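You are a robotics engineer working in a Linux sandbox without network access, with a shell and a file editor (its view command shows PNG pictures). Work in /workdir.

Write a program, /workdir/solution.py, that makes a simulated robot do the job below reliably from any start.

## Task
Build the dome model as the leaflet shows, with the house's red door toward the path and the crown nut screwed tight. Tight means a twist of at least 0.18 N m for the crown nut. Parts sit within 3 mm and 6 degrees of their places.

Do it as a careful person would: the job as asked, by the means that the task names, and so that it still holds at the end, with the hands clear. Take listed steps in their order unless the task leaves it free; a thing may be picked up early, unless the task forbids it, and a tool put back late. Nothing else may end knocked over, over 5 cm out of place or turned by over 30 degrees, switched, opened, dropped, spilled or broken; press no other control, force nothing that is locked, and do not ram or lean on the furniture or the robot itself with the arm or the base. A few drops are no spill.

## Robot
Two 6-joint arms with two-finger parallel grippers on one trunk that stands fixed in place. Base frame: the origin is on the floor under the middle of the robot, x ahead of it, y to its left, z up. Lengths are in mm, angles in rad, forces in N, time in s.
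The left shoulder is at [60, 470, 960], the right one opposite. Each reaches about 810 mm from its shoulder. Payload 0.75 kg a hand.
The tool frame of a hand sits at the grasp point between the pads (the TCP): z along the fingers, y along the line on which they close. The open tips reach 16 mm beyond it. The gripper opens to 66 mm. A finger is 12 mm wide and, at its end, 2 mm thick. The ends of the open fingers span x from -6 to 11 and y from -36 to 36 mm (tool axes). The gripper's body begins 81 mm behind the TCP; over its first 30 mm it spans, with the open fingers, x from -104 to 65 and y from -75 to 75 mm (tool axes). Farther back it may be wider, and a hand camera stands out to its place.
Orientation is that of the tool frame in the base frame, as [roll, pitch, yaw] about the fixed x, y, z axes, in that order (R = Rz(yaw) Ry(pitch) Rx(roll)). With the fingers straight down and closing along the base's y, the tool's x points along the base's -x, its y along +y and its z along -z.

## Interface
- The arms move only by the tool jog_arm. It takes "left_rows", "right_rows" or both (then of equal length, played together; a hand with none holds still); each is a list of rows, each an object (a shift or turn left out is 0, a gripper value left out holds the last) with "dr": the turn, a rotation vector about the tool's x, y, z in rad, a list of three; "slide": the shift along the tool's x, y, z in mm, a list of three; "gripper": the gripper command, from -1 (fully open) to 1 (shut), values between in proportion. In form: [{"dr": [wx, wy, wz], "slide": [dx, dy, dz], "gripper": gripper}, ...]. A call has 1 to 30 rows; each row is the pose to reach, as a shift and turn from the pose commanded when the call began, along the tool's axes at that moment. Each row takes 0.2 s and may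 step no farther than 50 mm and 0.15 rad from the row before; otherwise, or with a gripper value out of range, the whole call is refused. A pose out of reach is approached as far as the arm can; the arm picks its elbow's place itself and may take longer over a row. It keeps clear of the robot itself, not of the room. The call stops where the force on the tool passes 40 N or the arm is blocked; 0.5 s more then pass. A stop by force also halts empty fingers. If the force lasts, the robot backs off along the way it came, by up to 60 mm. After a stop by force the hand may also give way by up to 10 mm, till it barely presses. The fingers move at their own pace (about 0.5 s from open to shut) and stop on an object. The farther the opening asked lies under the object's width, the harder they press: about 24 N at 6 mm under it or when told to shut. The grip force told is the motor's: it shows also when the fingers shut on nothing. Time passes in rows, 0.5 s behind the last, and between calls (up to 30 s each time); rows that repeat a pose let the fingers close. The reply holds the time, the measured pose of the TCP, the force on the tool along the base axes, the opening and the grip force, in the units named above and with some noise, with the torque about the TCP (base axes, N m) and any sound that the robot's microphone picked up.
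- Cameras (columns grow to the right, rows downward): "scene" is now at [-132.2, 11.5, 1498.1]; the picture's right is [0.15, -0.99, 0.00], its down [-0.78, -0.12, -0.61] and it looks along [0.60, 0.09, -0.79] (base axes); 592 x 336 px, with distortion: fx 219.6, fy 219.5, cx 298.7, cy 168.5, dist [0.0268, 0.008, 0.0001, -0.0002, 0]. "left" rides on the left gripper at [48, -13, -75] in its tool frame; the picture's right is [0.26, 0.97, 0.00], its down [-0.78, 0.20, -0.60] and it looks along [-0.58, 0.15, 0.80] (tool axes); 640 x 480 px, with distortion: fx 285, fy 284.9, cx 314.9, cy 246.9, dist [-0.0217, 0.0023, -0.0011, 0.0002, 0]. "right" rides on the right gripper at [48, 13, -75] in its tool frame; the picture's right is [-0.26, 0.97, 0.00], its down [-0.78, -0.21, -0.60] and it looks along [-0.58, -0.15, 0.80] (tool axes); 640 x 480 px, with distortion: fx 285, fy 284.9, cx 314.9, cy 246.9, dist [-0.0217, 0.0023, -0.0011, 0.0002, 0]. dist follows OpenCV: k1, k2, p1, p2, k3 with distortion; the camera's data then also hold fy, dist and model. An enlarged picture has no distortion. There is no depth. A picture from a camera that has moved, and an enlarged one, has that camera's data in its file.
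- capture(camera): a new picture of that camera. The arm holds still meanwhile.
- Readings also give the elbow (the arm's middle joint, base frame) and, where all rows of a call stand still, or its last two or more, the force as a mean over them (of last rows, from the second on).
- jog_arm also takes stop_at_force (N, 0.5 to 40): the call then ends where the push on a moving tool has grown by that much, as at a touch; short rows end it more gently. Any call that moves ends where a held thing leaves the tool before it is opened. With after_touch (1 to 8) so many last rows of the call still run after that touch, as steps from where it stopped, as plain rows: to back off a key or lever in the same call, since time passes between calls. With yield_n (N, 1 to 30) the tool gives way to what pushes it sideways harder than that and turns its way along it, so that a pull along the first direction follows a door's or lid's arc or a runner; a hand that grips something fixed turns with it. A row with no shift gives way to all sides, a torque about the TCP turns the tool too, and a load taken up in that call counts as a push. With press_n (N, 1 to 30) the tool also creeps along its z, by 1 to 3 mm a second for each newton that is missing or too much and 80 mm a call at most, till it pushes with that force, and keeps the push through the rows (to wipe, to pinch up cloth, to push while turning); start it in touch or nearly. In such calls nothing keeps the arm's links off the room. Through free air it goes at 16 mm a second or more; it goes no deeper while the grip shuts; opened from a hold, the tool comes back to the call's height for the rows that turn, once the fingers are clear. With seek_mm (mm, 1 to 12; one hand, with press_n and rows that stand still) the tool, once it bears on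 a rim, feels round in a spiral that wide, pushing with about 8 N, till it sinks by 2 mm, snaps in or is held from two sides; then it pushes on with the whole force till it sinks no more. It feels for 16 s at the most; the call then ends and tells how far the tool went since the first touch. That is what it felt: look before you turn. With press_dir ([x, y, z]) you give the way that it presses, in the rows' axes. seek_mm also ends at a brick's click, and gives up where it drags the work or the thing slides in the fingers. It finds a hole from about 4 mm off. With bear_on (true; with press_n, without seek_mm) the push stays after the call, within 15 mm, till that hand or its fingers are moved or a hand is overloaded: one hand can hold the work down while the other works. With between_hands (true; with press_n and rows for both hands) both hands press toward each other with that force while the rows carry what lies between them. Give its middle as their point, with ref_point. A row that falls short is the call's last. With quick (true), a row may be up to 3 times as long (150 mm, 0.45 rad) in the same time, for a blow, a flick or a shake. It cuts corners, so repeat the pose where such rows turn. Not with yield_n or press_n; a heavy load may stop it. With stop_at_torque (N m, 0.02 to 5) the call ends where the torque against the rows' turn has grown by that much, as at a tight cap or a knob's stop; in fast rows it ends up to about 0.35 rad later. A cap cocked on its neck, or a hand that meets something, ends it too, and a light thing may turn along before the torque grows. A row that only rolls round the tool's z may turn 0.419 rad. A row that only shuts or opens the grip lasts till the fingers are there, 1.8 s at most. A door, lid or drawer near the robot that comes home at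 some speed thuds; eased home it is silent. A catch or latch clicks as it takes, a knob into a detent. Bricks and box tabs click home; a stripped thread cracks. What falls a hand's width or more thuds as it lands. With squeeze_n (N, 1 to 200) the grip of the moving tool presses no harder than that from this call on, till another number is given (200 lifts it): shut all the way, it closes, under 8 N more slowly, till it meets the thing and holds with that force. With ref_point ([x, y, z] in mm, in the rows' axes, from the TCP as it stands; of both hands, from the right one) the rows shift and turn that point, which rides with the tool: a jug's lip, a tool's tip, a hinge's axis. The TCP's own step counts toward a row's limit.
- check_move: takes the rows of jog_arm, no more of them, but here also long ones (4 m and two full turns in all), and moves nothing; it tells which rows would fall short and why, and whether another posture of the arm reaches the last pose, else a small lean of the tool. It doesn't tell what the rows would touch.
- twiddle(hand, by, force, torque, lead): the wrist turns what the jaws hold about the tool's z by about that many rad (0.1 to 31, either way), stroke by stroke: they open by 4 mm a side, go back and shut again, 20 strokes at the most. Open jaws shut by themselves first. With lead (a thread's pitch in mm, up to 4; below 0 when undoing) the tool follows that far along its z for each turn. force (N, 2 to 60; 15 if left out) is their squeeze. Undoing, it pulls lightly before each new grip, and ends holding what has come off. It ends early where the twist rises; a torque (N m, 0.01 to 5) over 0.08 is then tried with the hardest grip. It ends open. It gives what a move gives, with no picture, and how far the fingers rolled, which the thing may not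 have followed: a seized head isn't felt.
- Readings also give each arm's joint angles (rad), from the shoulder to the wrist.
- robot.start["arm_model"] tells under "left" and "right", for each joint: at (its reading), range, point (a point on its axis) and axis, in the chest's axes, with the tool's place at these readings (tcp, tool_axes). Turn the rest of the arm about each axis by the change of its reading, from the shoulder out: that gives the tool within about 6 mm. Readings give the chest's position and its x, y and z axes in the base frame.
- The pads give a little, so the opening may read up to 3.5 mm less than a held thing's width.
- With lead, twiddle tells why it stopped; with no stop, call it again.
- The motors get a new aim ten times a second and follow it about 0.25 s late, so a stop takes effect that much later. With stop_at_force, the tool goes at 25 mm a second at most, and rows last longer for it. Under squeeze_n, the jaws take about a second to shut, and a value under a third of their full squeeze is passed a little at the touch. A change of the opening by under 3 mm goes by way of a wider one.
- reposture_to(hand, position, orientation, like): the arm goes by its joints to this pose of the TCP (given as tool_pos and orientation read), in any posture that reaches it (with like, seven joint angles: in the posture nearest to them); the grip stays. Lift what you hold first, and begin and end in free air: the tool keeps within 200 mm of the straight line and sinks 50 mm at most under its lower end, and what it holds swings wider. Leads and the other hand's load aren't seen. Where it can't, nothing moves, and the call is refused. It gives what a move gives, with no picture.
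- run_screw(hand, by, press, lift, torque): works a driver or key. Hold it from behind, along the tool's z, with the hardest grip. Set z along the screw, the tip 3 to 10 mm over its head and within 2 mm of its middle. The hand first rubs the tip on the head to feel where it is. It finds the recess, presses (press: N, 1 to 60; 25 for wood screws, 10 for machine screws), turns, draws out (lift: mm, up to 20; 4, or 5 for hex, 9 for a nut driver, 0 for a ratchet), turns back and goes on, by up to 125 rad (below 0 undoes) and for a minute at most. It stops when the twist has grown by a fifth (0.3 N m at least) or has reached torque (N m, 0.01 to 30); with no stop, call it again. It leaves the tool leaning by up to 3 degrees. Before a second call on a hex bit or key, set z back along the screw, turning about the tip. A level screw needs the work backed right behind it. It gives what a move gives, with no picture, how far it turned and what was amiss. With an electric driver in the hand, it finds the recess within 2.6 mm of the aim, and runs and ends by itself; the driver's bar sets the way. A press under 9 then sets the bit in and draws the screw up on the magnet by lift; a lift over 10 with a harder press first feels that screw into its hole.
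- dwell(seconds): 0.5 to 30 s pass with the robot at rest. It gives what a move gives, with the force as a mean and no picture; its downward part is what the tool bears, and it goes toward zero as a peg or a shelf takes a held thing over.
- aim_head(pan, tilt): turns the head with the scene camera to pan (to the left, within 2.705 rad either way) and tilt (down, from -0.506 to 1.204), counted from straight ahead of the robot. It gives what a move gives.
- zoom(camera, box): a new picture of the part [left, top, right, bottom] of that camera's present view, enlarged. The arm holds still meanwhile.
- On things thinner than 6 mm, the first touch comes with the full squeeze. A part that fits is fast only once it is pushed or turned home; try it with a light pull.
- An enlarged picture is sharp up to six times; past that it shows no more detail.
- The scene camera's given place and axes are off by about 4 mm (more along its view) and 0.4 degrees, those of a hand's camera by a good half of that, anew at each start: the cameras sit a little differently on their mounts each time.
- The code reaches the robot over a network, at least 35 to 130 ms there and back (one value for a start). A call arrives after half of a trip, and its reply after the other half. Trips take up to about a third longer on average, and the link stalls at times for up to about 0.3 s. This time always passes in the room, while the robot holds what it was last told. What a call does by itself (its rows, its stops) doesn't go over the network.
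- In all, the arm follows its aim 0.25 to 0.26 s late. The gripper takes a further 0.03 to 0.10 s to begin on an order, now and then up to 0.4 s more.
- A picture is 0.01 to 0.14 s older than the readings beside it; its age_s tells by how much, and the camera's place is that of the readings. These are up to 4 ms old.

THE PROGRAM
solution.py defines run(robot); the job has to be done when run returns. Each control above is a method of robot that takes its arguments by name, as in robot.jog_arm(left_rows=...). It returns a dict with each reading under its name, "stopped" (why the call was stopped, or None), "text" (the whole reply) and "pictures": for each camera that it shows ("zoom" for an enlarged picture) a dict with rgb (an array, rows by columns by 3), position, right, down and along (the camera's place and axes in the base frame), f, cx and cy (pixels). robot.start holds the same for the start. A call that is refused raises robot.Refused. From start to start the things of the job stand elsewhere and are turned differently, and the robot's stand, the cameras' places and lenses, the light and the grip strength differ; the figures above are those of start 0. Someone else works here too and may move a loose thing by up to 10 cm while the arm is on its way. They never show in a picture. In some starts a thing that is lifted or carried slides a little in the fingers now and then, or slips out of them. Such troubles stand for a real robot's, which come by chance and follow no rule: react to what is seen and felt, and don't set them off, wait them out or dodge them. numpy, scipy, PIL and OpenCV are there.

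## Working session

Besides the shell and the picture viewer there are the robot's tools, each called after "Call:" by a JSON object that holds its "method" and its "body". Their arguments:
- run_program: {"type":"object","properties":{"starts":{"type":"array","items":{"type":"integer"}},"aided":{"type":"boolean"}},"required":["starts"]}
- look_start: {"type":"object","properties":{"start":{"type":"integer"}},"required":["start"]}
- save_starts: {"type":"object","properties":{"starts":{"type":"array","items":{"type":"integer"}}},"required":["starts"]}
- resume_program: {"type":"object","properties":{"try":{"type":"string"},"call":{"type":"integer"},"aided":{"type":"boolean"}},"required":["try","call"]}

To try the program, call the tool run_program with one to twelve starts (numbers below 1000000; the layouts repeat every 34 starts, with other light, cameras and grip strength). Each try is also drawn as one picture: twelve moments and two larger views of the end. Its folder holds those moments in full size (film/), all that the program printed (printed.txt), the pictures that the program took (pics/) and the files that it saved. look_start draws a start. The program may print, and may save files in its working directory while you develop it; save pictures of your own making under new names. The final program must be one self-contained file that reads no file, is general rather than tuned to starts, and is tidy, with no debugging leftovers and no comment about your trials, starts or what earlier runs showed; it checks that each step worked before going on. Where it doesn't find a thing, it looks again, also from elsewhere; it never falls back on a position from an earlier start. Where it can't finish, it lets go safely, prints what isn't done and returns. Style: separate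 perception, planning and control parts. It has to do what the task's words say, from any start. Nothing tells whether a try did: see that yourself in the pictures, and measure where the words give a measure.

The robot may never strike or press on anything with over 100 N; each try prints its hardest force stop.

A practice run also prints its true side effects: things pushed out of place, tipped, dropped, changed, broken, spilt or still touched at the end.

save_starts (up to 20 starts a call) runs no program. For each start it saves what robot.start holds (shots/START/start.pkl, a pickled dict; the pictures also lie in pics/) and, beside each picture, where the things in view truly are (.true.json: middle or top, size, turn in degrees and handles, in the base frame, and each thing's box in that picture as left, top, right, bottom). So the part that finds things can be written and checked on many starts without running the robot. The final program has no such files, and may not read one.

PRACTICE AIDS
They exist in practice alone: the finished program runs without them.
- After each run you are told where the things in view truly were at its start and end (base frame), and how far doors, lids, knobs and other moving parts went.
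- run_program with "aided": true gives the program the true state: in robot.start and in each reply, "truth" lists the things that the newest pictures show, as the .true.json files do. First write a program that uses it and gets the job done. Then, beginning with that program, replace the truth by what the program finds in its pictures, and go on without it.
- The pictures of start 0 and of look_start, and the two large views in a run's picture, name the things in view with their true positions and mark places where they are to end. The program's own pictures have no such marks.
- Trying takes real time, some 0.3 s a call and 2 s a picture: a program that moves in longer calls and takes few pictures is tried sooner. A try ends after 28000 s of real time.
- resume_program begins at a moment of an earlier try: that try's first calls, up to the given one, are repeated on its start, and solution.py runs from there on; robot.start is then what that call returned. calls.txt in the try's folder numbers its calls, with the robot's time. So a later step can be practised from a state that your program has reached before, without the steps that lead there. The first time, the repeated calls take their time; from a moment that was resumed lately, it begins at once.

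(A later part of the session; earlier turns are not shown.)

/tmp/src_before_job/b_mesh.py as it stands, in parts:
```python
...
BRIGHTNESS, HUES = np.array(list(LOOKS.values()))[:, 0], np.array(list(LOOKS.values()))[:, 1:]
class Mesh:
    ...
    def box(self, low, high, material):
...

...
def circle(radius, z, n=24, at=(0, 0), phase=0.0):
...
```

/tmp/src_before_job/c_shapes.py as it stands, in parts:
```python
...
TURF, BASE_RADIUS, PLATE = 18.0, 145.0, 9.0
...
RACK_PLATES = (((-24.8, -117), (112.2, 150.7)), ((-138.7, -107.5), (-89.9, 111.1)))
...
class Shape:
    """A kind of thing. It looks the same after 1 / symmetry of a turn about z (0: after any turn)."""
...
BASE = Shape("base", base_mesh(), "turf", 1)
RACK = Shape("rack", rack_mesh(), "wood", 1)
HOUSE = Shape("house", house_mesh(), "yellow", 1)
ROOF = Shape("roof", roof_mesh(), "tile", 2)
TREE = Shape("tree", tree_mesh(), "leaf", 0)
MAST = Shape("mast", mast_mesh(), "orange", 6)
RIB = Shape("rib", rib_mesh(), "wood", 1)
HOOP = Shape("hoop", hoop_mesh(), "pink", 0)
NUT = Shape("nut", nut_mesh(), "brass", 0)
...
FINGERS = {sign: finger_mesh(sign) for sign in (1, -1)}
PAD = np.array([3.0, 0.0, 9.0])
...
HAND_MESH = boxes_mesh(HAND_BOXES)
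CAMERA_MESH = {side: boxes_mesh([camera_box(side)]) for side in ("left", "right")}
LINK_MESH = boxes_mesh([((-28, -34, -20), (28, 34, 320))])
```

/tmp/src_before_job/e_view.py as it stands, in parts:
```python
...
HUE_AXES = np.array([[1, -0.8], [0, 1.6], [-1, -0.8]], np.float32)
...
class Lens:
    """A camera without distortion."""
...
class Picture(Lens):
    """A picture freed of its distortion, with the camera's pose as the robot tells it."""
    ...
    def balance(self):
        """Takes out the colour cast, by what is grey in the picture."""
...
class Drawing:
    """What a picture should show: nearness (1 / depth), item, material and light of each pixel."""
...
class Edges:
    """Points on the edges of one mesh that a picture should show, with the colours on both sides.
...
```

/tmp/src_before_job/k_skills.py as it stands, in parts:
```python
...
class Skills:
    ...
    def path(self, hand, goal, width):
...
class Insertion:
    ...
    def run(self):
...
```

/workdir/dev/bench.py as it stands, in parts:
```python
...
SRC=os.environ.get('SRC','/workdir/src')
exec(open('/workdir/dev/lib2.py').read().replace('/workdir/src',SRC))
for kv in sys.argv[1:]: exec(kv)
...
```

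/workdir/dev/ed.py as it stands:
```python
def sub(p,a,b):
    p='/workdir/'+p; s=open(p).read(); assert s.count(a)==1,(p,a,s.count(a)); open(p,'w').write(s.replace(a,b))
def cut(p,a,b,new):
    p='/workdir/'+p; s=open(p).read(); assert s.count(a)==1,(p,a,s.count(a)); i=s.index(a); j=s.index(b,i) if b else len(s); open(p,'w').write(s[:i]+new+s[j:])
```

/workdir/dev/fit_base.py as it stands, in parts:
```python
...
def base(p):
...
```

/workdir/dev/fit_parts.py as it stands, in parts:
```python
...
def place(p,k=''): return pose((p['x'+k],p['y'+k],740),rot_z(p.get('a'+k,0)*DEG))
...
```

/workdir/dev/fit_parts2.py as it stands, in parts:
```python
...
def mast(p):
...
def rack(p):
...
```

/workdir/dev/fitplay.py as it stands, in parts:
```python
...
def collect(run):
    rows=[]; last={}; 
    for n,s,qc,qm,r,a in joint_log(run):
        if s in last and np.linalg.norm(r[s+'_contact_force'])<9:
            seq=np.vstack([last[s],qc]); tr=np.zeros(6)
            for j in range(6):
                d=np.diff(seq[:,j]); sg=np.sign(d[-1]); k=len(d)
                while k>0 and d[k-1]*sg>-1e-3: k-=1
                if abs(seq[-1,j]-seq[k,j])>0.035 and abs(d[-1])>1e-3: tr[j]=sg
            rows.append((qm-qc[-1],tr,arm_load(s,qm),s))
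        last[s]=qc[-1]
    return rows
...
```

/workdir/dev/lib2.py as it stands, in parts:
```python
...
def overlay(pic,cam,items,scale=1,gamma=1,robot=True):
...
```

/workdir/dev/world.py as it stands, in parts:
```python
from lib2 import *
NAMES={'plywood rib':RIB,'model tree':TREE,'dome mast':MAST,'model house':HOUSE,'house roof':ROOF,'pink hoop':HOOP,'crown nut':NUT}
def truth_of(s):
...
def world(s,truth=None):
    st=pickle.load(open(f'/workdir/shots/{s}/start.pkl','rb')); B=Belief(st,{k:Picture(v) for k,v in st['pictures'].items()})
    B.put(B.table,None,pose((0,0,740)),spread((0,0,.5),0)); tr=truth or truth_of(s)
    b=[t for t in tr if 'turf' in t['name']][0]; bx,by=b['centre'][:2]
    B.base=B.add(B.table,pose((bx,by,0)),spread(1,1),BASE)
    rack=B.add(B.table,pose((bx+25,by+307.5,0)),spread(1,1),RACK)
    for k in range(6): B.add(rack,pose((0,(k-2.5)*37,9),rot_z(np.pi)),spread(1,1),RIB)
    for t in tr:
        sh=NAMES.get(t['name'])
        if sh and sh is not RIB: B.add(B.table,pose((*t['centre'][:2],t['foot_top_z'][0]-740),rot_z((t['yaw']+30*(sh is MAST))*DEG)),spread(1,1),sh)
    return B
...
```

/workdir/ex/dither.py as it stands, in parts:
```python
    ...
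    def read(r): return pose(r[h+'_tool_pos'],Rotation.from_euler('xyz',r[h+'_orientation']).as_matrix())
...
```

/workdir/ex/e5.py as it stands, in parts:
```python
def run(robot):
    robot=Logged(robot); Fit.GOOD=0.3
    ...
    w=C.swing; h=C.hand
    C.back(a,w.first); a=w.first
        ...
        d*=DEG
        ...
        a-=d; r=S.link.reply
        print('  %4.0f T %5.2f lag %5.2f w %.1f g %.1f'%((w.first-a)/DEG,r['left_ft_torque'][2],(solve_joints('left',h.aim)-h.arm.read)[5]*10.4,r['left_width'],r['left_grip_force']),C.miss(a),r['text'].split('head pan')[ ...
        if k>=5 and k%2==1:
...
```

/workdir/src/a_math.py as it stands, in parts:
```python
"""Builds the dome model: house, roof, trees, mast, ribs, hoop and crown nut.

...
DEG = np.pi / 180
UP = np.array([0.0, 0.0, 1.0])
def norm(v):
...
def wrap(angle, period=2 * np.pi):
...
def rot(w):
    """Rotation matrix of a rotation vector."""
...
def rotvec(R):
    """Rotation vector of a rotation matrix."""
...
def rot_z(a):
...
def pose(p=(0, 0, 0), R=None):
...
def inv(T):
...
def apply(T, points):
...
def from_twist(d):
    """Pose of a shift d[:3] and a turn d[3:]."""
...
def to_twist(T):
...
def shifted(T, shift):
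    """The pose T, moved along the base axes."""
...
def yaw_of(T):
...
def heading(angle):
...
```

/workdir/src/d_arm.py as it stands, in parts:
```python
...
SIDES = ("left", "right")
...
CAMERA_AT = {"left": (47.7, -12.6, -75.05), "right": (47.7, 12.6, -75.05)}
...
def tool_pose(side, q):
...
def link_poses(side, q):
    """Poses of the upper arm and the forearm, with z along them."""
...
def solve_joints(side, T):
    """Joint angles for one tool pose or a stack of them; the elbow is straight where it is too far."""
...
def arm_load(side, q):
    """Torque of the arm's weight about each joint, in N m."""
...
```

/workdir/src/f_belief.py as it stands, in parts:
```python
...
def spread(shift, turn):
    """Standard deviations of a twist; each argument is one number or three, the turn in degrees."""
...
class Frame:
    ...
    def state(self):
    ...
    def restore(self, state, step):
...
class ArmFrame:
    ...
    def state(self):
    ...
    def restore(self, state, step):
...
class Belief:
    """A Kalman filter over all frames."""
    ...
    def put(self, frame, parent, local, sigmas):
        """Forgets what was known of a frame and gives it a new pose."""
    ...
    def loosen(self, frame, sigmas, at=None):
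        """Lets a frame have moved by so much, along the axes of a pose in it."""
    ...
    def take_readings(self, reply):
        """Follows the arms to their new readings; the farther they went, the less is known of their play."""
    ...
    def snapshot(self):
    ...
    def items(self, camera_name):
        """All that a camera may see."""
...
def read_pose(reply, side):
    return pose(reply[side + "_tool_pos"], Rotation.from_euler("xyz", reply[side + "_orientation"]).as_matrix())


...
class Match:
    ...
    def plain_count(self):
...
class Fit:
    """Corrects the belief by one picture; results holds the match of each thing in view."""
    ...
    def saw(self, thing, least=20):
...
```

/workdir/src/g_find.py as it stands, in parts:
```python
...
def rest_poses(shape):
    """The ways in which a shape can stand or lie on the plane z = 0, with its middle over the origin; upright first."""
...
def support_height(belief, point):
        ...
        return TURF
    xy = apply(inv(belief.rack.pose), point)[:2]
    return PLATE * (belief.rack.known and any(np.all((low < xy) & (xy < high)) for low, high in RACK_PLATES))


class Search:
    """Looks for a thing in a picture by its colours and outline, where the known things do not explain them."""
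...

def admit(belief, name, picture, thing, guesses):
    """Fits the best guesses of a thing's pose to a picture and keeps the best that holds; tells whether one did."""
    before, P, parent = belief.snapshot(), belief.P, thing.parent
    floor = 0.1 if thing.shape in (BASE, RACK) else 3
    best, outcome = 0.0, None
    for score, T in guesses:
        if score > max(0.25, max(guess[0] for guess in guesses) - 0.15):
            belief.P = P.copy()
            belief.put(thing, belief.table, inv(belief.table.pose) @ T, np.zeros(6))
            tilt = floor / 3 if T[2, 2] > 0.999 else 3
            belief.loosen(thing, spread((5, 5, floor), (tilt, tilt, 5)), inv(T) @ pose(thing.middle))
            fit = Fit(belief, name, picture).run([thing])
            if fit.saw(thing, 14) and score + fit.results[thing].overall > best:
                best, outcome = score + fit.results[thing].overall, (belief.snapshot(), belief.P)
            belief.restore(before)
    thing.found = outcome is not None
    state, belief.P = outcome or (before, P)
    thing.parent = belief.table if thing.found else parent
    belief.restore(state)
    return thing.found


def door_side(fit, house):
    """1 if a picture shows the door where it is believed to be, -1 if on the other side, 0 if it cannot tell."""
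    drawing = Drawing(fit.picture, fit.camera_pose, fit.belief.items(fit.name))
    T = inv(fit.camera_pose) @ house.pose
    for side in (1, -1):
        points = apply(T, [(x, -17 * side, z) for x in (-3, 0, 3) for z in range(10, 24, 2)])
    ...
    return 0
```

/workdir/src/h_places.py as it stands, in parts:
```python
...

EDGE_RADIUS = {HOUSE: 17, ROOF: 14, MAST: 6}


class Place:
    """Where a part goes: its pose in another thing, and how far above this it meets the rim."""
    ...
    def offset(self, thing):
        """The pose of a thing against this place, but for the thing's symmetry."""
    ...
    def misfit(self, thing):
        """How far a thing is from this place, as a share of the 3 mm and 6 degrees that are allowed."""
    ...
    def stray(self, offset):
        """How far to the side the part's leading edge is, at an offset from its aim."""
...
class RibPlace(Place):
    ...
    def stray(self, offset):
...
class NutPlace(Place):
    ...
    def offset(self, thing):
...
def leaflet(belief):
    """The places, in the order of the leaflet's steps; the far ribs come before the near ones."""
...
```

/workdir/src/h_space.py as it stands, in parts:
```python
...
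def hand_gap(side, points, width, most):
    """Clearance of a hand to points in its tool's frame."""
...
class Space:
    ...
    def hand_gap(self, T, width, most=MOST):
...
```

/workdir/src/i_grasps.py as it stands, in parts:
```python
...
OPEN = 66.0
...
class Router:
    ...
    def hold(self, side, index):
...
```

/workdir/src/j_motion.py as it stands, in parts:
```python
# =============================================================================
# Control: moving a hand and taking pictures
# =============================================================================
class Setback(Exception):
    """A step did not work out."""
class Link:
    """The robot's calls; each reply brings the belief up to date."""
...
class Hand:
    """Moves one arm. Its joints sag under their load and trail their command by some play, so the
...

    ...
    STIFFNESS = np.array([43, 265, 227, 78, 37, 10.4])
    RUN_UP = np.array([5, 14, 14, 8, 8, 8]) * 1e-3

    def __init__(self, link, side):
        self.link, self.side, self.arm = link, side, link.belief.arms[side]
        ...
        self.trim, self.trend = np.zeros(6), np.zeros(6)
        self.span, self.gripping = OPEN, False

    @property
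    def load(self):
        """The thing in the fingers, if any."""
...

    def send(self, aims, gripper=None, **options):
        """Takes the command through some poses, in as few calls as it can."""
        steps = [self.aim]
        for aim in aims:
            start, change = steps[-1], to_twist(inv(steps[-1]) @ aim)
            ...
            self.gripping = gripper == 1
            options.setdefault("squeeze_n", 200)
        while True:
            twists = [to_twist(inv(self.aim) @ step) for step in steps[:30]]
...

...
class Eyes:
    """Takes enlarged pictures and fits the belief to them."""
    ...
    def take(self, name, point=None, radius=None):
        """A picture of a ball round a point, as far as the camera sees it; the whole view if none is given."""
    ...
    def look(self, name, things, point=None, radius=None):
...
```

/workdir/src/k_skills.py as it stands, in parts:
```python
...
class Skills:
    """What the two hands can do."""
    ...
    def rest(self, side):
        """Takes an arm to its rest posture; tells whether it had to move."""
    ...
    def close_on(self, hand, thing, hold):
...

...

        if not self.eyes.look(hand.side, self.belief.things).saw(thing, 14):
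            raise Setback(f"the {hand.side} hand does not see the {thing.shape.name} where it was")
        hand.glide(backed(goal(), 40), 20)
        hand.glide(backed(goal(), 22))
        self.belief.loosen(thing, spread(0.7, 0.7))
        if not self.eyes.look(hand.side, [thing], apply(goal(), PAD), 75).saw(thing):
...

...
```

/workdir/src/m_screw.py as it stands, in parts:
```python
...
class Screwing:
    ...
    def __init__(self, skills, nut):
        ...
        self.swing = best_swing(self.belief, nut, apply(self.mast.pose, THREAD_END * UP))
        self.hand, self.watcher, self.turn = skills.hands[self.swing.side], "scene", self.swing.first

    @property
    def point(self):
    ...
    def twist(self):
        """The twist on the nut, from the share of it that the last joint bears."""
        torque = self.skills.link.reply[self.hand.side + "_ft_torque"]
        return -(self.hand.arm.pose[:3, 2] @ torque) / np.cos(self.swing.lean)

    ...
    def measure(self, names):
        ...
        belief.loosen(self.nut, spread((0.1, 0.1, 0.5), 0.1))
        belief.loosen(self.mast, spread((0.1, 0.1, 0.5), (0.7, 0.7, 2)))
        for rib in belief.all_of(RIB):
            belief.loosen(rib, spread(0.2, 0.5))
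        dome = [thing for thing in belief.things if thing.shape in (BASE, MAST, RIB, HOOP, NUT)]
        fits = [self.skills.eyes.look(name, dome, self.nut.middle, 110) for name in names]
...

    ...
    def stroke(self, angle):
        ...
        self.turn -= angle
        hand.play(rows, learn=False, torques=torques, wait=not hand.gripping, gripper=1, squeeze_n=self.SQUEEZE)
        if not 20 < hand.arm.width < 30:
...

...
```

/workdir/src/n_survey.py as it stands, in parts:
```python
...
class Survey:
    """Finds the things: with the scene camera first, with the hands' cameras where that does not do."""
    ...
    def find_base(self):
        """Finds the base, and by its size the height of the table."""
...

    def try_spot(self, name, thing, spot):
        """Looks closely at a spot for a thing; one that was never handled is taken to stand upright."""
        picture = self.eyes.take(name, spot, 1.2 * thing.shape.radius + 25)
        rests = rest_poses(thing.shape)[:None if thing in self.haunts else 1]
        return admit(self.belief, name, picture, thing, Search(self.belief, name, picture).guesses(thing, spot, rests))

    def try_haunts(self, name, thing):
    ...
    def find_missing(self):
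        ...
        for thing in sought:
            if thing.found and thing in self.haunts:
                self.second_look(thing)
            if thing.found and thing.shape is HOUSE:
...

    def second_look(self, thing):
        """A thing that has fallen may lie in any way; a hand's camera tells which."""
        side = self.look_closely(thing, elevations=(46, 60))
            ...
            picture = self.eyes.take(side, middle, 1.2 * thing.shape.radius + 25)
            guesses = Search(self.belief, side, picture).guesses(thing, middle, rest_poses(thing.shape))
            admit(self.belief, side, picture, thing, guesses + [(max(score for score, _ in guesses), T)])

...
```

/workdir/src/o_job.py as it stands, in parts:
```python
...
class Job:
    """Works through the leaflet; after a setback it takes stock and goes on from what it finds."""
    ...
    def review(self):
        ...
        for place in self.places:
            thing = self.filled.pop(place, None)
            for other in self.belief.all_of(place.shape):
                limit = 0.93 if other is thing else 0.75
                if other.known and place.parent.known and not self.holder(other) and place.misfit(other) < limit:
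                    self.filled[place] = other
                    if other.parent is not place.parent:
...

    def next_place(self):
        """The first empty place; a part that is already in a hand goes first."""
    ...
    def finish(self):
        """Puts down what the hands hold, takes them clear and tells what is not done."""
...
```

```bash
cd /workdir; cat > /tmp/edit4.py <<'P'
import sys; sys.path.insert(0,'/workdir/dev')
from ed import *
sub('src/j_motion.py','self.span, self.gripping = OPEN, False\n','self.span, self.gripping, self.squeeze = OPEN, False, self.FULL_SQUEEZE\n')
sub('src/j_motion.py','''            options.setdefault("squeeze_n", 200)
''','''        if gripper == 1 and squeeze != self.squeeze:
            self.squeeze = options["squeeze_n"] = squeeze
''')
sub('src/j_motion.py','''    def send(self, aims, gripper=None, **options):''','''    def send(self, aims, gripper=None, squeeze=FULL_SQUEEZE):''')
sub('src/j_motion.py','''        steps = [self.aim]
''','''        steps, options = [self.aim], {}
''')
sub('src/j_motion.py','''    RUN_UP = np.array([5, 14, 14, 8, 8, 8]) * 1e-3
''','''    RUN_UP = np.array([5, 14, 14, 8, 8, 8]) * 1e-3
    FULL_SQUEEZE = 200
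''')
sub('src/m_screw.py','squeeze_n=self.SQUEEZE','squeeze=self.SQUEEZE')
P
python3 /tmp/edit4.py
cat > dev/survey_test.py <<'P'
from lib2 import *
NAMES={'plywood rib':RIB,'model tree':TREE,'dome mast':MAST,'model house':HOUSE,'house roof':ROOF,'pink hoop':HOOP,'crown nut':NUT,'round turf base':BASE}
class NoHands(Exception): pass
class Fake:
    Refused=KeyError
    def __init__(s,n):
        s.fresh,s.rest,s.whole,s.tiles=pickle.load(open(f'/workdir/runs/029_start{n}/mosaic.pkl','rb')); s.n=0; s.shots=[]
    def aim_head(s,**a): return s.rest
    def capture(s,camera): return {'pictures':{camera:s.fresh['pictures'][camera]}}
    def zoom(s,camera,box):
        s.n+=1; d=s.fresh['pictures']['scene']; k=592/(box[2]-box[0]); f,cx,cy=d['f']*k,(d['cx']-box[0])*k,(d['cy']-box[1])*k
        out=np.zeros((336,592,3),np.uint8)
        for t in [s.whole]+[t for _,t in s.tiles]:
            r=f/t['f']; src=np.ascontiguousarray(t['rgb']); M=np.array([[r,0,cx-r*t['cx']],[0,r,cy-r*t['cy']]])
            if r<.8: src=cv2.GaussianBlur(src,(0,0),.45/r)
            im=cv2.warpAffine(src,M,(592,336),flags=cv2.INTER_CUBIC,borderMode=cv2.BORDER_REPLICATE); m=cv2.warpAffine(np.full(src.shape[:2],255,np.uint8),M,(592,336))==255
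            out[m]=im[m]
        return {'pictures':{'zoom':dict(s.whole,rgb=out,f=f,cx=cx,cy=cy)}}
    def reposture_to(s,**a): raise NoHands()
    jog_arm=reposture_to
for n in map(int,sys.argv[1:]):
    R=Fake(n); lenses={k:Picture(R.fresh['pictures'][k]).balance() for k in SIDES}
    B=Belief(R.fresh,lenses); L=Link(R,B,R.fresh); E=Eyes(L,lenses); S=Survey(Skills(L,E)); t0=time.time()
    S.find_base(); print(n,'table',B.table.pose[:3,3],'%.1fs'%(time.time()-t0))
    try: S.find_missing()
    except NoHands: print('  needs hands')
    print('  missing',[t.shape.name for t in B.missing],R.n,'zooms %.1fs'%(time.time()-t0))
    tr=json.load(open(f'/workdir/shots/{n}/pics/000_scene.true.json'))['things']
    b=[t for t in tr if 'turf' in t['name']][0]['centre']; d0=B.base.pose[:3,3]-(b[0],b[1],740); out=[]
    for t in B.things:
        if t.shape is RACK: c=dict(centre=(b[0]+25,b[1]+307.5),foot_top_z=[740],yaw=0)
        elif t.shape is RIB: continue
        else: c=min([x for x in tr if NAMES.get(x['name']) is t.shape] or [dict(centre=(0,0),foot_top_z=[0],yaw=0)],key=lambda x:norm(np.array(x['centre'][:2])-t.pose[:2,3]))
        d=t.pose[:3,3]-d0-(*c['centre'][:2],c['foot_top_z'][0]); y=wrap(yaw_of(t.pose)-(c['yaw']+30*(t.shape is MAST)+90*(t.shape is BASE))*DEG,2*np.pi/(t.shape.symmetry or 3600))/DEG
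        out.append('%s(%.0f %.0f %.0f|%.0f)'%(t.shape.name,*d,y))
    print('  ',*out)
    f=E.look('scene',B.things,B.table.pose[:3,3],380); cv2.imwrite(f'/tmp/sv{n}.png',overlay(f.picture,f.camera_pose,B.items('scene'),1,robot=False))
P
cd dev; python3 survey_test.py 5 7 16 19 12 2
```

```text
5 table [520.845   6.386 739.779] 1.6s
  needs hands
  missing [] 30 zooms 10.0s
   base(0 0 0|0) rack(-0 1 0|0) hoop(-0 -1 -0|-0) tree(-0 1 -0|-0) tree(0 1 -0|-0) mast(-0 2 -1|0) house(1 -1 -0|-0) roof(-1 1 0|-0) nut(0 -0 -1|0)
7 table [568.541  11.191 735.901] 1.5s
  missing [] 33 zooms 9.5s
   base(0 0 0|0) rack(-3 0 0|0) hoop(2 1 -0|-0) tree(-4 -1 -0|0) tree(-3 1 -0|0) mast(-2 -1 -0|0) house(2 -1 -0|-0) roof(3 0 1|1) nut(3 -1 -0|0)
16 table [468.557  47.462 737.179] 1.4s
  needs hands
  missing [] 32 zooms 10.0s
   base(0 0 0|-0) rack(1 -0 0|-0) hoop(-2 -1 -0|0) tree(2 1 -0|-0) tree(2 -0 -0|0) mast(8 5 -8|-0) house(0 0 -1|0) roof(-2 1 -0|-1) nut(-2 1 -0|0)
19 table [ 468.006 -102.119  750.639] 1.6s
  missing [] 30 zooms 9.6s
   base(0 0 0|-0) rack(1 0 0|-0) hoop(-1 -1 -0|0) tree(1 1 -0|0) tree(1 0 0|-0) mast(2 1 -1|0) house(-1 -0 -1|-0) roof(-1 1 -0|-0) nut(-0 0 -0|-0)
12 table [473.375  41.13  743.922] 1.6s
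  missing [] 30 zooms 9.7s
   base(0 0 0|-0) rack(3 1 0|-0) hoop(-4 -1 0|-0) tree(2 2 0|0) tree(-1 2 0|0) mast(2 2 -0|-1) house(-2 1 -1|-0) roof(-4 2 0|-1) nut(-2 1 -0|0)
2 table [474.353  96.972 736.442] 1.5s
  needs hands
  missing [] 29 zooms 9.8s
   base(0 0 0|-0) rack(2 1 0|-0) hoop(-3 -1 0|-0) tree(-0 1 -0|0) tree(2 1 -0|-0) mast(1 2 -0|-24) house(-2 0 -0|0) roof(-1 0 0|-0) nut(-3 -0 -0|-0)
```

```bash
cd /workdir; cat > /tmp/edit5.py <<'P'
import sys; sys.path.insert(0,'/workdir/dev')
from ed import *
sub('src/g_find.py','''    xy = apply(inv(belief.rack.pose), point)[:2]
    return PLATE * (belief.rack.known and any(np.all((low < xy) & (xy < high)) for low, high in RACK_PLATES))
''','''    xy = apply(inv(belief.rack.pose), point)[:2]
    return PLATE * (belief.rack.known and any(np.all((low < xy + 7) & (xy - 7 < high)) for low, high in RACK_PLATES))
''')
cut('src/g_find.py','def admit(belief','def door_side','''def admit(belief, name, picture, thing, guesses):
    """Fits the best guesses of a thing's pose to a picture and keeps the best that holds; tells whether one did.

    Colours do not tell how the mast is turned about its shaft, so it is tried in several turns.
    """
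    before, P, parent = belief.snapshot(), belief.P, thing.parent
    floor = 0.1 if thing.shape in (BASE, RACK) else 3
    least = max(0.25, max(score for score, _ in guesses) - 0.15)
    turns = np.arange(0, 60, 12) * DEG if thing.shape is MAST else [0]
    best, outcome = 0.0, None
    for score, T in [(score, T @ pose(R=rot_z(turn))) for score, T in guesses for turn in turns if score > least]:
        belief.P = P.copy()
        belief.put(thing, belief.table, inv(belief.table.pose) @ T, np.zeros(6))
        tilt = floor / 3 if T[2, 2] > 0.999 else 3
        belief.loosen(thing, spread((5, 5, floor), (tilt, tilt, 5)), inv(T) @ pose(thing.middle))
        fit = Fit(belief, name, picture).run([thing])
        if fit.saw(thing, 14) and score + fit.results[thing].overall > best:
            best, outcome = score + fit.results[thing].overall, (belief.snapshot(), belief.P)
        belief.restore(before)
    thing.found = outcome is not None
    state, belief.P = outcome or (before, P)
    thing.parent = belief.table if thing.found else parent
    belief.restore(state)
    return thing.found


''')
sub('src/k_skills.py','''        if not self.eyes.look(hand.side, self.belief.things).saw(thing, 14):
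            raise Setback(f"the {hand.side} hand does not see the {thing.shape.name} where it was")
''','''        if not self.eyes.look(hand.side, self.belief.things).saw(thing, 14):
            self.belief.loosen(thing, spread(6, 4), pose(thing.shape.centre))
            if not self.eyes.look(hand.side, [thing]).saw(thing, 14):
                raise Setback(f"the {hand.side} hand does not see the {thing.shape.name} where it was")
''')
sub('src/n_survey.py','''            if thing.found and thing in self.haunts:
                self.second_look(thing)''','''            if thing.found and (thing in self.haunts or thing.shape is MAST):
                self.second_look(thing)''')
sub('src/n_survey.py','''        """A thing that has fallen may lie in any way; a hand's camera tells which."""''','''        """Finds a thing anew with a hand's camera, which tells better how it lies and is turned."""''')
sub('src/n_survey.py','''            guesses = Search(self.belief, side, picture).guesses(thing, middle, rest_poses(thing.shape))''','''            guesses = Search(self.belief, side, picture).guesses(thing, middle, self.rests(thing))''')
sub('src/n_survey.py','''    def try_spot(self, name, thing, spot):
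        """Looks closely at a spot for a thing; one that was never handled is taken to stand upright."""
        picture = self.eyes.take(name, spot, 1.2 * thing.shape.radius + 25)
        rests = rest_poses(thing.shape)[:None if thing in self.haunts else 1]
        return admit(self.belief, name, picture, thing, Search(self.belief, name, picture).guesses(thing, spot, rests))
''','''    def rests(self, thing):
        """The ways in which a thing may rest; one that was never handled stands upright."""
        return rest_poses(thing.shape)[:None if thing in self.haunts else 1]

    def try_spot(self, name, thing, spot):
        picture = self.eyes.take(name, spot, 1.2 * thing.shape.radius + 25)
        guesses = Search(self.belief, name, picture).guesses(thing, spot, self.rests(thing))
        return admit(self.belief, name, picture, thing, guesses)
''')
P
python3 /tmp/edit5.py; cd dev; python3 survey_test.py 5 7 16 19 12 2 | grep -o "mast([^)]*)"
```

```text
mast(0 2 -1|-0)
mast(-2 -1 -0|1)
mast(2 0 -1|-0)
mast(2 1 -1|-0)
mast(2 1 -0|-0)
mast(1 2 -0|0)
```

```bash
cd /workdir; cat > dev/mock.py <<'P'
"""mock.py layout [seed] [key=value...]: runs the job against a kinematic stand-in"""
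from lib2 import *
exec(open('/workdir/dev/harness.py').read())
PIN=np.linalg.pinv(HUE_AXES)
class Obj:
    def __init__(s,shape,T): s.shape,s.T,s.hands,s.rel,s.on=shape,T,[],None,None
    pose=property(lambda s:s.T); carriers=[]
class Mock:
    class Refused(Exception): pass
    def __init__(s,n,seed=0,drop=0,slide=0,shove=0):
        s.rng=r=np.random.default_rng(seed+100*n); s.drop,s.slide,s.shove=drop,slide,shove; s.clock=0; s.hits={}
        st=s.start=pickle.load(open(f'/workdir/shots/{n}/start.pkl','rb')); tr=json.load(open(f'/workdir/shots/{n}/pics/000_scene.true.json'))['things']
        bx,by=[t for t in tr if 'turf' in t['name']][0]['centre'][:2]; s.base=Obj(BASE,pose((bx,by,740))); s.rack=Obj(RACK,pose((bx+25,by+307.5,740)))
        s.objs=[s.base,s.rack]+[Obj(RIB,s.rack.T@pose((0,(k-2.5)*37,9),rot_z(np.pi))) for k in range(6)]
        s.objs+=[Obj(NAMES[t['name']],pose((*t['centre'][:2],t['foot_top_z'][0]),rot_z((t['yaw']+30*('mast' in t['name']))*DEG))) for t in tr if NAMES.get(t['name'],RIB) is not RIB]
        s.places=leaflet(s); s.turned=0
        s.cmd={k:read_pose(st,k) for k in SIDES}; s.read={k:solve_joints(k,s.cmd[k]) for k in SIDES}; s.off={k:r.normal(0,.015,6) for k in SIDES}; s.w={k:66. for k in SIDES}
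        s.lens={k:Picture(v) for k,v in st['pictures'].items()}; s.mount={k:pose(CAMERA_AT[k],(inv(s.cmd[k])@s.lens[k].told)[:3,:3]) for k in SIDES}
        s.err={k:from_twist(r.normal(size=6)*spread(2,.2)) for k in s.lens}; s.twist=0
    def all_of(s,sh): return [o for o in s.objs if o.shape is sh]
    def tool(s,k): return tool_pose(k,s.read[k]+s.off[k])
    def reply(s,stopped=None):
        r=dict(stopped=stopped,text='',clock=s.clock,pictures={})
        for k in SIDES:
            T=tool_pose(k,s.read[k]); r.update({k+'_tool_pos':T[:3,3],k+'_orientation':Rotation.from_matrix(T[:3,:3]).as_euler('xyz'),k+'_width':s.w[k],k+'_ft_torque':s.twist*UP,k+'_contact_force':np.zeros(3),k+'_grip_force':0})
        return r
    def dwell(s,**a): return s.reply()
    aim_head=dwell
    def zoom(s,camera,box,key='zoom'):
        L=s.lens[camera]; k=L.size[0]/(box[2]-box[0]); lens=Lens(L.size,L.f*k,(L.centre-box[:2])*k)
        told=L.told if camera=='scene' else tool_pose(camera,s.read[camera])@s.mount[camera]; cam=(told if camera=='scene' else s.tool(camera)@s.mount[camera])@s.err[camera]
        items=[(o.shape.mesh,o.T) for o in s.objs]
        for a in SIDES:
            T=s.tool(a); items+=[(FINGERS[g],T@pose((0,g*s.w[a]/2,0))) for g in(1,-1)]+[(HAND_MESH,T)]+[(LINK_MESH,l) for l in link_poses(a,s.read[a]+s.off[a])]+[(CAMERA_MESH[a],T)]*(a!=camera)
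        d=Drawing(lens,cam,items); c=np.exp(HUES[d.material]@PIN); c=c/c.mean(1,keepdims=True)*(np.exp(d.light)-13)[:,None]-12
        rgb=cv2.GaussianBlur(np.clip(c,0,255).astype(np.float32)[d.face],(0,0),.7).astype(np.uint8)
        return {'stopped':None,'pictures':{key:dict(rgb=rgb,f=lens.f,cx=lens.centre[0],cy=lens.centre[1],position=told[:3,3],right=told[:3,0],down=told[:3,1],along=told[:3,2])}}
    def capture(s,camera): return s.zoom(camera,[0,0,*s.lens[camera].size],camera)
    def go(s,k,T):
        q=solve_joints(k,T); l=arm_load(k,q); q=q+Hand.GIVE*l; p=Hand.PLAY+Hand.PLAY_PER_LOAD*abs(l); T0=s.tool(k)
        s.cmd[k]=T; s.read[k]=np.clip(s.read[k],q-p,q+p); T1=s.tool(k); s.clock+=.2
        for o in s.objs:
            if k in o.hands and o.on is not None and o.shape is NUT:
                s.turned-=rotvec(T1[:3,:3]@T0[:3,:3].T)[2]; s.twist=.4*(s.turned>37.6); s.turned=min(s.turned,37.7); o.T=o.on.pose@pose((0,0,-s.turned/2/np.pi))
            elif o.hands[:1]==[k]: o.T=T1@o.rel; o.on=None
            elif norm(o.T[:3,3]-T1[:3,3])<400 and k not in o.hands:
                g=hand_gap(k,apply(inv(T1)@o.T,o.shape.cloud),s.w[k],1)
                if g<-2.5: s.hits[o.shape.name]=min(s.hits.get(o.shape.name,0),round(g,1))
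    def settle(s,o,bounce=0):
        for p in s.places:
            if p.shape is o.shape:
                d=Place.offset(p,o)
                if norm(d[:2,3])<2.5 and -5<d[2,3]<p.entry+5 and norm(rotvec(d))<8*DEG: o.T=p.pose@pose(R=rot_z(yaw_of(inv(p.pose)@o.T)-yaw_of(d))); o.on=p; return
        mid=apply(o.T,o.shape.centre); rests=rest_poses(o.shape); R=rot(s.rng.normal(size=3)*bounce)@o.T[:3,:3]; rest=max(rests,key=lambda r:r[2,:3]@R[2])
        for t in range(200):
            xy=mid[:2]+s.rng.normal(size=2)*bounce*(20+t); r=norm(xy-s.base.T[:2,3])
            o.T=pose((*xy,740+18*(r<145)),rot_z(yaw_of(R@rest[:3,:3].T)))@rest
            pts=np.concatenate([apply(x.T,x.shape.cloud) for x in s.objs if x is not o]); pts=pts[pts[:,2]>742+18*(r<145)]
            if not bounce or (cKDTree(pts).query(apply(o.T,o.shape.cloud))[0].min()>5 and xy[0]>250): break
    def grip(s,k,g):
        w=33*(1-g); T=s.tool(k); s.twist=0
        for o in s.objs[2:]:
            p=apply(inv(T)@o.T,o.shape.cloud); y=p[(abs(p[:,0]-3)<8)&(p[:,2]>2)&(p[:,2]<17)&(abs(p[:,1])<s.w[k]/2+2),1]
            if k in o.hands:
                if w<=s.w[k]: return
                o.hands.remove(k)
                if o.hands: o.rel=inv(s.tool(o.hands[0]))@o.T
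                elif o.on is None: s.settle(o)
            elif len(y)>1 and np.ptp(y)>max(w,3):
                o.hands.append(k); o.rel=pose((0,-(y.max()+y.min())/2,0))@inv(T)@o.T if len(o.hands)==1 else o.rel; s.w[k]=np.ptp(y)-1; return
        s.w[k]=w
    def reposture_to(s,hand,position,orientation): s.go(hand,pose(position,Rotation.from_euler('xyz',orientation).as_matrix())); return s.reply()
    def jog_arm(s,squeeze_n=None,**a):
        (k,rows),=a.items(); k=k[:-5]; c0=s.cmd[k]; assert 1<=len(rows)<=30
        if s.clock>25 and len(rows)>8 and s.rng.random()<s.shove:
            o=min([o for o in s.objs if not o.hands and o.on is None and o.shape not in(BASE,RACK,RIB)] or [None],key=lambda o:o and norm(o.T[:3,3]-(c0@from_twist(np.r_[rows[-1]['slide'],rows[-1]['dr']]))[:3,3]))
            if o: o.T=shifted(o.T,60*heading(s.rng.uniform(0,6.3))); s.settle(o,.05); print('## shoved',o.shape.name)
        for r in rows:
            s.go(k,c0@from_twist(np.r_[r['slide'],r['dr']]))
            if 'gripper' in r: s.grip(k,r['gripper'])
            for o in s.objs:
                if o.hands==[k] and o.on is None and o.T[2,3]>800:
                    if s.rng.random()<s.drop: o.hands=[]; s.settle(o,1); s.w[k]=0; s.cmd[k]=tool_pose(k,s.read[k]); print('## dropped',o.shape.name,o.T[:3,3],o.T[2,:3]); return s.reply('the held thing left the tool')
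                    if s.rng.random()<s.slide: d=s.rng.normal(size=6)*spread((2,0,2),(0,5,0)); o.rel=pose(PAD)@from_twist(d)@pose(-PAD)@o.rel; print('## slid',o.shape.name,d*np.r_[1,1,1,57,57,57])
        return s.reply()
n=int(sys.argv[1]); d=f'/tmp/mock_{"_".join(sys.argv[1:])}'; os.system(f'rm -rf {d}; mkdir {d}'); os.chdir(d); out=sys.stdout; sys.stdout=open('printed.txt','w',1)
M=Mock(n,**{kv.split('=')[0]:eval(kv.split('=')[1]) for kv in sys.argv[2:]}); t0=time.time(); OVERLAYS=False; CHECKPOINTS=False
run(M); sys.stdout=out
print(*sys.argv[1:],'seated',sum(o.on is not None for o in M.objs),'turned %.0f'%M.turned,'hits',M.hits,'%.0fs'%(time.time()-t0)); os.system("grep -E 'Setback|Not done|##|Error' printed.txt | cut -c1-120")
P
cat > dev/harness.py <<'P'
# ---- dev harness (not part of the final program)
import pickle as _pickle, glob as _glob, json as _json, os as _os, time as _time, traceback as _tb
np.set_printoptions(precision=2, suppress=True, linewidth=220)
NAMES={'plywood rib':RIB,'model tree':TREE,'dome mast':MAST,'model house':HOUSE,'house roof':ROOF,'pink hoop':HOOP,'crown nut':NUT}
OVERLAYS=CHECKPOINTS=True; CK=None; _LOG=[None]; _R=[None]
def log(*w):
    if _LOG[0] is None: _LOG[0]=open('log.txt','w',1)
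    print(*w,file=_LOG[0])
_print=print
def print(*w,**k):
    if 'file' not in k and _R[0] is not None: log(f'!! [{_R[0].n}]',*w)
    _print(*w,**k)
class Logged:
    def __init__(s,robot,first=0): s.r=robot; s.start=robot.start; s.Refused=robot.Refused; s.n=first; s.f=open('calls.pkl','wb'); _R[0]=s
    def __getattr__(s,name):
        def f(**a):
            t=_time.time(); r=getattr(s.r,name)(**a); s.n+=1
            _pickle.dump((s.n,name,a,{k:v for k,v in r.items() if k!='pictures'},_time.time()-t),s.f); s.f.flush()
            odd=[l for l in r.get('text','').split('\n') if 'sound' in l or 'heard' in l]
            if odd or r.get('stopped'): log(f'   [{s.n}] !',r.get('stopped'),*odd)
            return r
        return f
def _globals_by_id():
    d={}
    for k,v in list(globals().items()):
        if isinstance(v,Shape): d[id(v)]=('g',k); d[id(v.mesh)]=('m',k)
        elif isinstance(v,type) and v.__module__==Shape.__module__: d[id(v)]=('g',k)
    return d
def checkpoint(robot,state,tag):
    ids=_globals_by_id()
    class P(_pickle.Pickler):
        def persistent_id(s,o): return ('r',) if o is robot else ids.get(id(o))
    keep={k:(l.rgb,l.smooth) for k,l in state.eyes.lenses.items()}
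    for l in state.eyes.lenses.values(): l.rgb=l.smooth=None
    if CHECKPOINTS:
        with open(f'ck_{robot.n}.pkl','wb') as f: P(f).dump(state)
    for k,l in state.eyes.lenses.items(): l.rgb,l.smooth=keep[k]
    log(f'== checkpoint {robot.n} {tag}')
def load_checkpoint(robot,path):
    class U(_pickle.Unpickler):
        def persistent_load(s,p): return robot if p[0]=='r' else globals()[p[1]] if p[0]=='g' else globals()[p[1]].mesh
    robot.n=int(path.split('ck_')[-1][:-4]); return U(open(path,'rb')).load()
def _overlay(pic,cam,items,gamma=0.8):
    dr=Drawing(pic,cam,items); im=(255*(pic.rgb[:,:,::-1]/255.)**gamma).astype(np.uint8).copy()
    for m,T in items:
        e=Edges(dr,m,inv(cam)@T,spacing=5,most=5000)
        for p in e.pixel: cv2.circle(im,tuple(np.round(p*16).astype(int)),9,(255,255,0),-1,cv2.LINE_AA,4)
    return im
def tw(T): return to_twist(T)*np.r_[1,1,1,[1/DEG]*3]
def _wrap(cls,name,after,before=lambda *a,**k:None):
    old=getattr(cls,name)
    def new(*a,**k):
        b=before(*a,**k); r=old(*a,**k); after(r,b,*a,**k); return r
    setattr(cls,name,new)
def _after_look(f,b,s,name,things,point=None,radius=None):
    n=_R[0].n
    log(f'   [{n}] look {name}:',' '.join(f'{t.shape.name}:{m.quality:.2f}/{m.plain_count()}' for t,m in f.results.items()))
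    _pickle.dump((n,name,f.camera_pose,[(t.shape.name,t.pose,f.results[t].quality if t in f.results else None) for t in s.belief.things],{k:(a.joints,a.width) for k,a in s.belief.arms.items()}),open('looks.pkl','ab'))
_wrap(Eyes,'look',_after_look)
def _show(tag): return lambda r,b,s,*a,**k: log(f'   [{_R[0].n}] {tag}',tw(s.offset),'stray %.1f'%s.place.stray(s.offset),r if r is not None else '')
for _k in('line_up','enter','seat','rock','measure'): _wrap(Insertion,_k,_show(_k))
_wrap(Insertion,'release',lambda r,b,s: log('   placed',s.place.name,tw(s.place.offset(s.thing)),'misfit %.2f'%s.place.misfit(s.thing)))
_wrap(Skills,'see_load',lambda r,b,s,h,*a: log('   in hand',r,tw(pose(-PAD)@h.load.local@inv(b)@pose(PAD)),'w',h.arm.width),lambda s,h,*a:h.load and h.load.local)
_wrap(Skills,'close_on',lambda r,b,s,h,t,hold: log(f'   [{_R[0].n}] grip',h.arm.width,hold.width,s.link.reply[h.side+'_grip_force'],tw(t.local@hold.tool)))
for _k in('pick','onward'): _wrap(Router,_k,lambda r,b,s,*a: log(f'[{_R[0].n}] step',s.thing.shape.name,r.kind,'%.2f'%r.cost,*((r.hold.side,apply(r.hold.tool,PAD),r.hold.width) if r.hold else ()),'%.1fs'%(_time.time()-b)),lambda *a:_time.time())
_wrap(Screwing,'get_ready',lambda r,b,s: log('   swing',s.swing.side,s.swing.lean/DEG,s.swing.first/DEG,s.swing.last/DEG,s.watcher))
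_wrap(Screwing,'stroke',lambda r,b,s,a: log(f'   [{_R[0].n}] stroke %.0f to %.0f twist %.2f w %.1f'%(a/DEG,s.turn/DEG,s.twist,s.hand.arm.width),s.skills.link.reply[s.hand.side+'_grip_force'],apply(s.hand.arm.pose,PAD)-apply(s.tool(s.turn),PAD)))
_wrap(Screwing,'measure',lambda r,b,s,a: log('   nut',r,s.nut.local[2,3].round(2),'mast',tw(s.mast.local)[:5],'base',tw(s.belief.base.local)[[0,1,5]]))
_wrap(Job,'inspect',lambda r,b,s: log('   inspect',*['%s %.2f'%(p.name,p.misfit(t)) for p,t in b.items()]),lambda s:dict(s.filled))
_wrap(Job,'work',lambda *a:None,lambda s: checkpoint(_R[0],s,getattr(s.next_place(),'name','screw')))
_wrap(Job,'recover',lambda *a:None,lambda s: checkpoint(_R[0],s,'recover'))
_admit=admit
def admit(belief,name,picture,thing,guesses):
    r=_admit(belief,name,picture,thing,guesses); log(f'   [{_R[0].n}] admit {name}',thing.shape.name,r,np.array([g[0] for g in guesses]),*((thing.middle,thing.pose[2,:3],round(yaw_of(thing.pose)/DEG)) if r else ())); return r
_run=run
def run(robot):
    robot=Logged(robot)
    try:
        if CK:
            job=load_checkpoint(robot,CK); job.belief.take_readings(robot.start); job.begin=lambda:None
            if 'resumed' in globals(): resumed(job)
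            del job.begin; Job.begin=lambda s:None; job.run(); job.finish()
        else: _run(robot)
    except Exception: log(_tb.format_exc()); raise
P
cd dev; (timeout 550 python3 mock.py 3 > /tmp/m3.txt 2>&1 &) ; timeout 550 python3 mock.py 16 2>&1 | tail -20; sleep 5; tail /tmp/m3.txt
```

```text
Setback: the fingers came off the nut
Setback: the fingers came off the nut
Setback: the fingers came off the nut
Setback: the fingers came off the nut
Setback: the left fingers did not close on the nut as planned
Setback: the fingers came off the nut
Setback: the fingers came off the nut
Setback: the fingers came off the nut
Setback: the fingers came off the nut
Not done: tightening the nut
16 seated 12 turned 11 hits {'nut': np.float64(-3.5)} 206s
Setback: there is no way to take the mast to its place
Setback: there is no way to take the mast to its place
Setback: there is no way to take the mast to its place
Setback: there is no way to take the mast to its place
Setback: there is no way to take the mast to its place
Setback: there is no way to take the mast to its place
Setback: there is no way to take the mast to its place
Setback: there is no way to take the mast to its place
Not done: mast, tightening the nut
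3 seated 12 turned 10 hits {'nut': np.float64(-4.0)} 193s
```

```bash
cd /tmp/mock_3; grep -v look log.txt | grep -n -B3 -A14 "swing" | cut -c1-150 | head -60; grep -n -B22 -m1 "no way" log.txt | cut -c1-170
```

```text
182-   placed crown nut [ 0.02  0.    0.    0.05 -0.05 -0.01] misfit 0.01
183-== checkpoint 533 screw
184-   nut True 143.99 mast [-0.   -0.02 17.72  0.14 -0.  ] base [ 2.7   6.07 -0.13]
185:   swing left -45.0 710.0 645.0 right
186-== checkpoint 544 recover
187-== checkpoint 551 screw
188-   nut True 144.51 mast [-0.01  0.09 17.32 -0.02  0.08] base [ 2.62  6.25 -0.1 ]
189:   swing left -45.0 710.0 645.0 right
190-== checkpoint 560 recover
191-== checkpoint 567 screw
192-   nut True 144.65 mast [-0.    0.15 17.17 -0.12  0.13] base [ 2.59  6.17 -0.09]
193:   swing left -45.0 710.0 645.0 right
194-   [576] stroke 65 to 645 twist -0.00 w 24.8 0 [-1.72  1.31 -6.94]
195-   nut True 144.72 mast [-0.03  0.16 17.42  0.43 -1.68] base [ 2.61  6.21 -0.03]
196-   [579] stroke 65 to 645 twist -0.00 w 24.6 0 [-1.74  1.27 -6.93]
197-   nut True 144.58 mast [-0.04  0.17 17.45  0.48 -1.62] base [2.66 6.22 0.01]
198-   [582] stroke 65 to 645 twist -0.00 w 24.6 0 [-1.75  1.26 -6.91]
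199-   nut True 144.42 mast [-0.07  0.19 17.45  0.38 -1.6 ] base [2.61 6.21 0.02]
200-   [585] stroke 65 to 645 twist -0.00 w 24.6 0 [-1.76  1.25 -6.9 ]
201-   nut True 144.25 mast [-0.09  0.21 17.45  0.55 -1.59] base [2.64 6.24 0.03]
202-   [588] stroke 65 to 645 twist -0.00 w 24.6 0 [-1.76  1.25 -6.89]
203-   nut True 144.09 mast [-0.11  0.22 17.47  0.48 -1.64] base [2.67 6.2  0.03]
204-   [591] stroke 65 to 645 twist -0.00 w 24.6 0 [-1.76  1.25 -6.89]
205-   nut True 143.92 mast [-0.12  0.23 17.48  0.48 -1.58] base [2.7  6.21 0.11]
206-   [594] stroke 65 to 645 twist -0.00 w 24.6 0 [-1.76  1.25 -6.89]
207-   nut True 143.74 mast [-0.15  0.25 17.47  0.38 -1.61] base [2.69 6.23 0.11]
```

```bash
cd /workdir; cat > /tmp/edit6.py <<'P'
import sys; sys.path.insert(0,'/workdir/dev')
from ed import *
cut('src/m_screw.py','        belief.loosen(self.mast, spread','        dome = [','''        for thing, local in self.frame.items():
            sigmas = spread((0.2, 0.2, 0.5), (0.7, 0.7, 3)) if thing is self.mast else spread(0.4, 0.8)
            belief.put(thing, belief.base, local, sigmas)
''')
sub('src/m_screw.py','''"scene", self.swing.first
''','''"scene", self.swing.first
        self.frame = {thing: thing.local for thing in self.belief.things if thing.shape in (MAST, RIB)}
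''')
sub('src/o_job.py','''            thing = self.filled.pop(place, None)
            for other in self.belief.all_of(place.shape):
                limit = 0.93 if other is thing else 0.75
''','''            thing = self.filled.pop(place, None)
            covered = any(other.shape in COVERS.get(place.shape, ()) for other in self.filled)
            for other in self.belief.all_of(place.shape):
                limit = 0.75 if other is not thing else 1.5 if covered else 0.95
''')
sub('src/h_places.py','''EDGE_RADIUS = {HOUSE: 17, ROOF: 14, MAST: 6}
''','''EDGE_RADIUS = {HOUSE: 17, ROOF: 14, MAST: 6}
COVERS = {HOUSE: (ROOF,), ROOF: (RIB,), TREE: (RIB,), MAST: (RIB,), RIB: (HOOP, NUT), HOOP: (NUT,)}
''')
sub('dev/mock.py','''            elif len(y)>1 and''','''            elif o.shape is NUT and o.on is not None and len(y) and w<20: o.hands.append(k); s.w[k]=25.; return
            elif len(y)>1 and''')
sub('dev/mock.py','''k not in o.hands:''','''k not in o.hands and not (o.shape is NUT and o.on):''')
sub('dev/mock.py','''round(g,1))''','''round(float(g),1))''')
P
python3 /tmp/edit6.py; cd dev; (timeout 550 python3 mock.py 3 > /tmp/m3.txt 2>&1 &) ; timeout 550 python3 mock.py 16 2>&1 | tail -20; sleep 15; tail /tmp/m3.txt; grep -v look /tmp/mock_3/log.txt | tail -22 | cut -c1-200
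```

```text
Setback: the fingers came off the nut
Setback: the fingers came off the nut
Setback: the left fingers did not close on the nut as planned
Setback: the fingers came off the nut
Setback: the fingers came off the nut
Setback: the fingers came off the nut
Setback: the fingers came off the nut
Setback: the fingers came off the nut
Setback: the fingers came off the nut
Not done: tightening the nut
16 seated 12 turned -1 hits {} 219s
Setback: there is no way to take the mast to its place
Setback: there is no way to take the mast to its place
Setback: there is no way to take the mast to its place
Setback: there is no way to take the mast to its place
Setback: there is no way to take the mast to its place
Setback: there is no way to take the mast to its place
Setback: there is no way to take the mast to its place
Setback: there is no way to take the mast to its place
Not done: mast, tightening the nut
3 seated 12 turned 1 hits {} 206s
== checkpoint 616 recover
== checkpoint 619 mast
[621] step mast None inf 0.4s
== checkpoint 621 recover
== checkpoint 624 mast
[626] step mast None inf 0.3s
== checkpoint 626 recover
== checkpoint 629 mast
[631] step mast None inf 0.3s
== checkpoint 631 recover
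== checkpoint 634 mast
[636] step mast None inf 0.3s
== checkpoint 636 recover
== checkpoint 639 mast
[641] step mast None inf 0.2s
== checkpoint 641 recover
== checkpoint 644 mast
[646] step mast None inf 0.3s
== checkpoint 646 recover
== checkpoint 649 mast
[651] step mast None inf 0.3s
!! [651] 3 seated 12 turned 1 hits {} 206s
```

```bash
cd /tmp/mock_3; grep -n -A200 -m1 "swing" log.txt | grep -B45 -m1 "no way" | cut -c1-170; sed -n '/def grip/,/s.w\[k\]=w/p' /workdir/dev/mock.py
```

```text
    def grip(s,k,g):
        w=33*(1-g); T=s.tool(k); s.twist=0
        for o in s.objs[2:]:
            p=apply(inv(T)@o.T,o.shape.cloud); y=p[(abs(p[:,0]-3)<8)&(p[:,2]>2)&(p[:,2]<17)&(abs(p[:,1])<s.w[k]/2+2),1]
            if k in o.hands:
                if w<=s.w[k]: return
                o.hands.remove(k)
                if o.hands: o.rel=inv(s.tool(o.hands[0]))@o.T
                elif o.on is None: s.settle(o)
            elif o.shape is NUT and o.on is not None and len(y) and w<20: o.hands.append(k); s.w[k]=25.; return
            elif len(y)>1 and np.ptp(y)>max(w,3):
                o.hands.append(k); o.rel=pose((0,-(y.max()+y.min())/2,0))@inv(T)@o.T if len(o.hands)==1 else o.rel; s.w[k]=np.ptp(y)-1; return
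        s.w[k]=w
```

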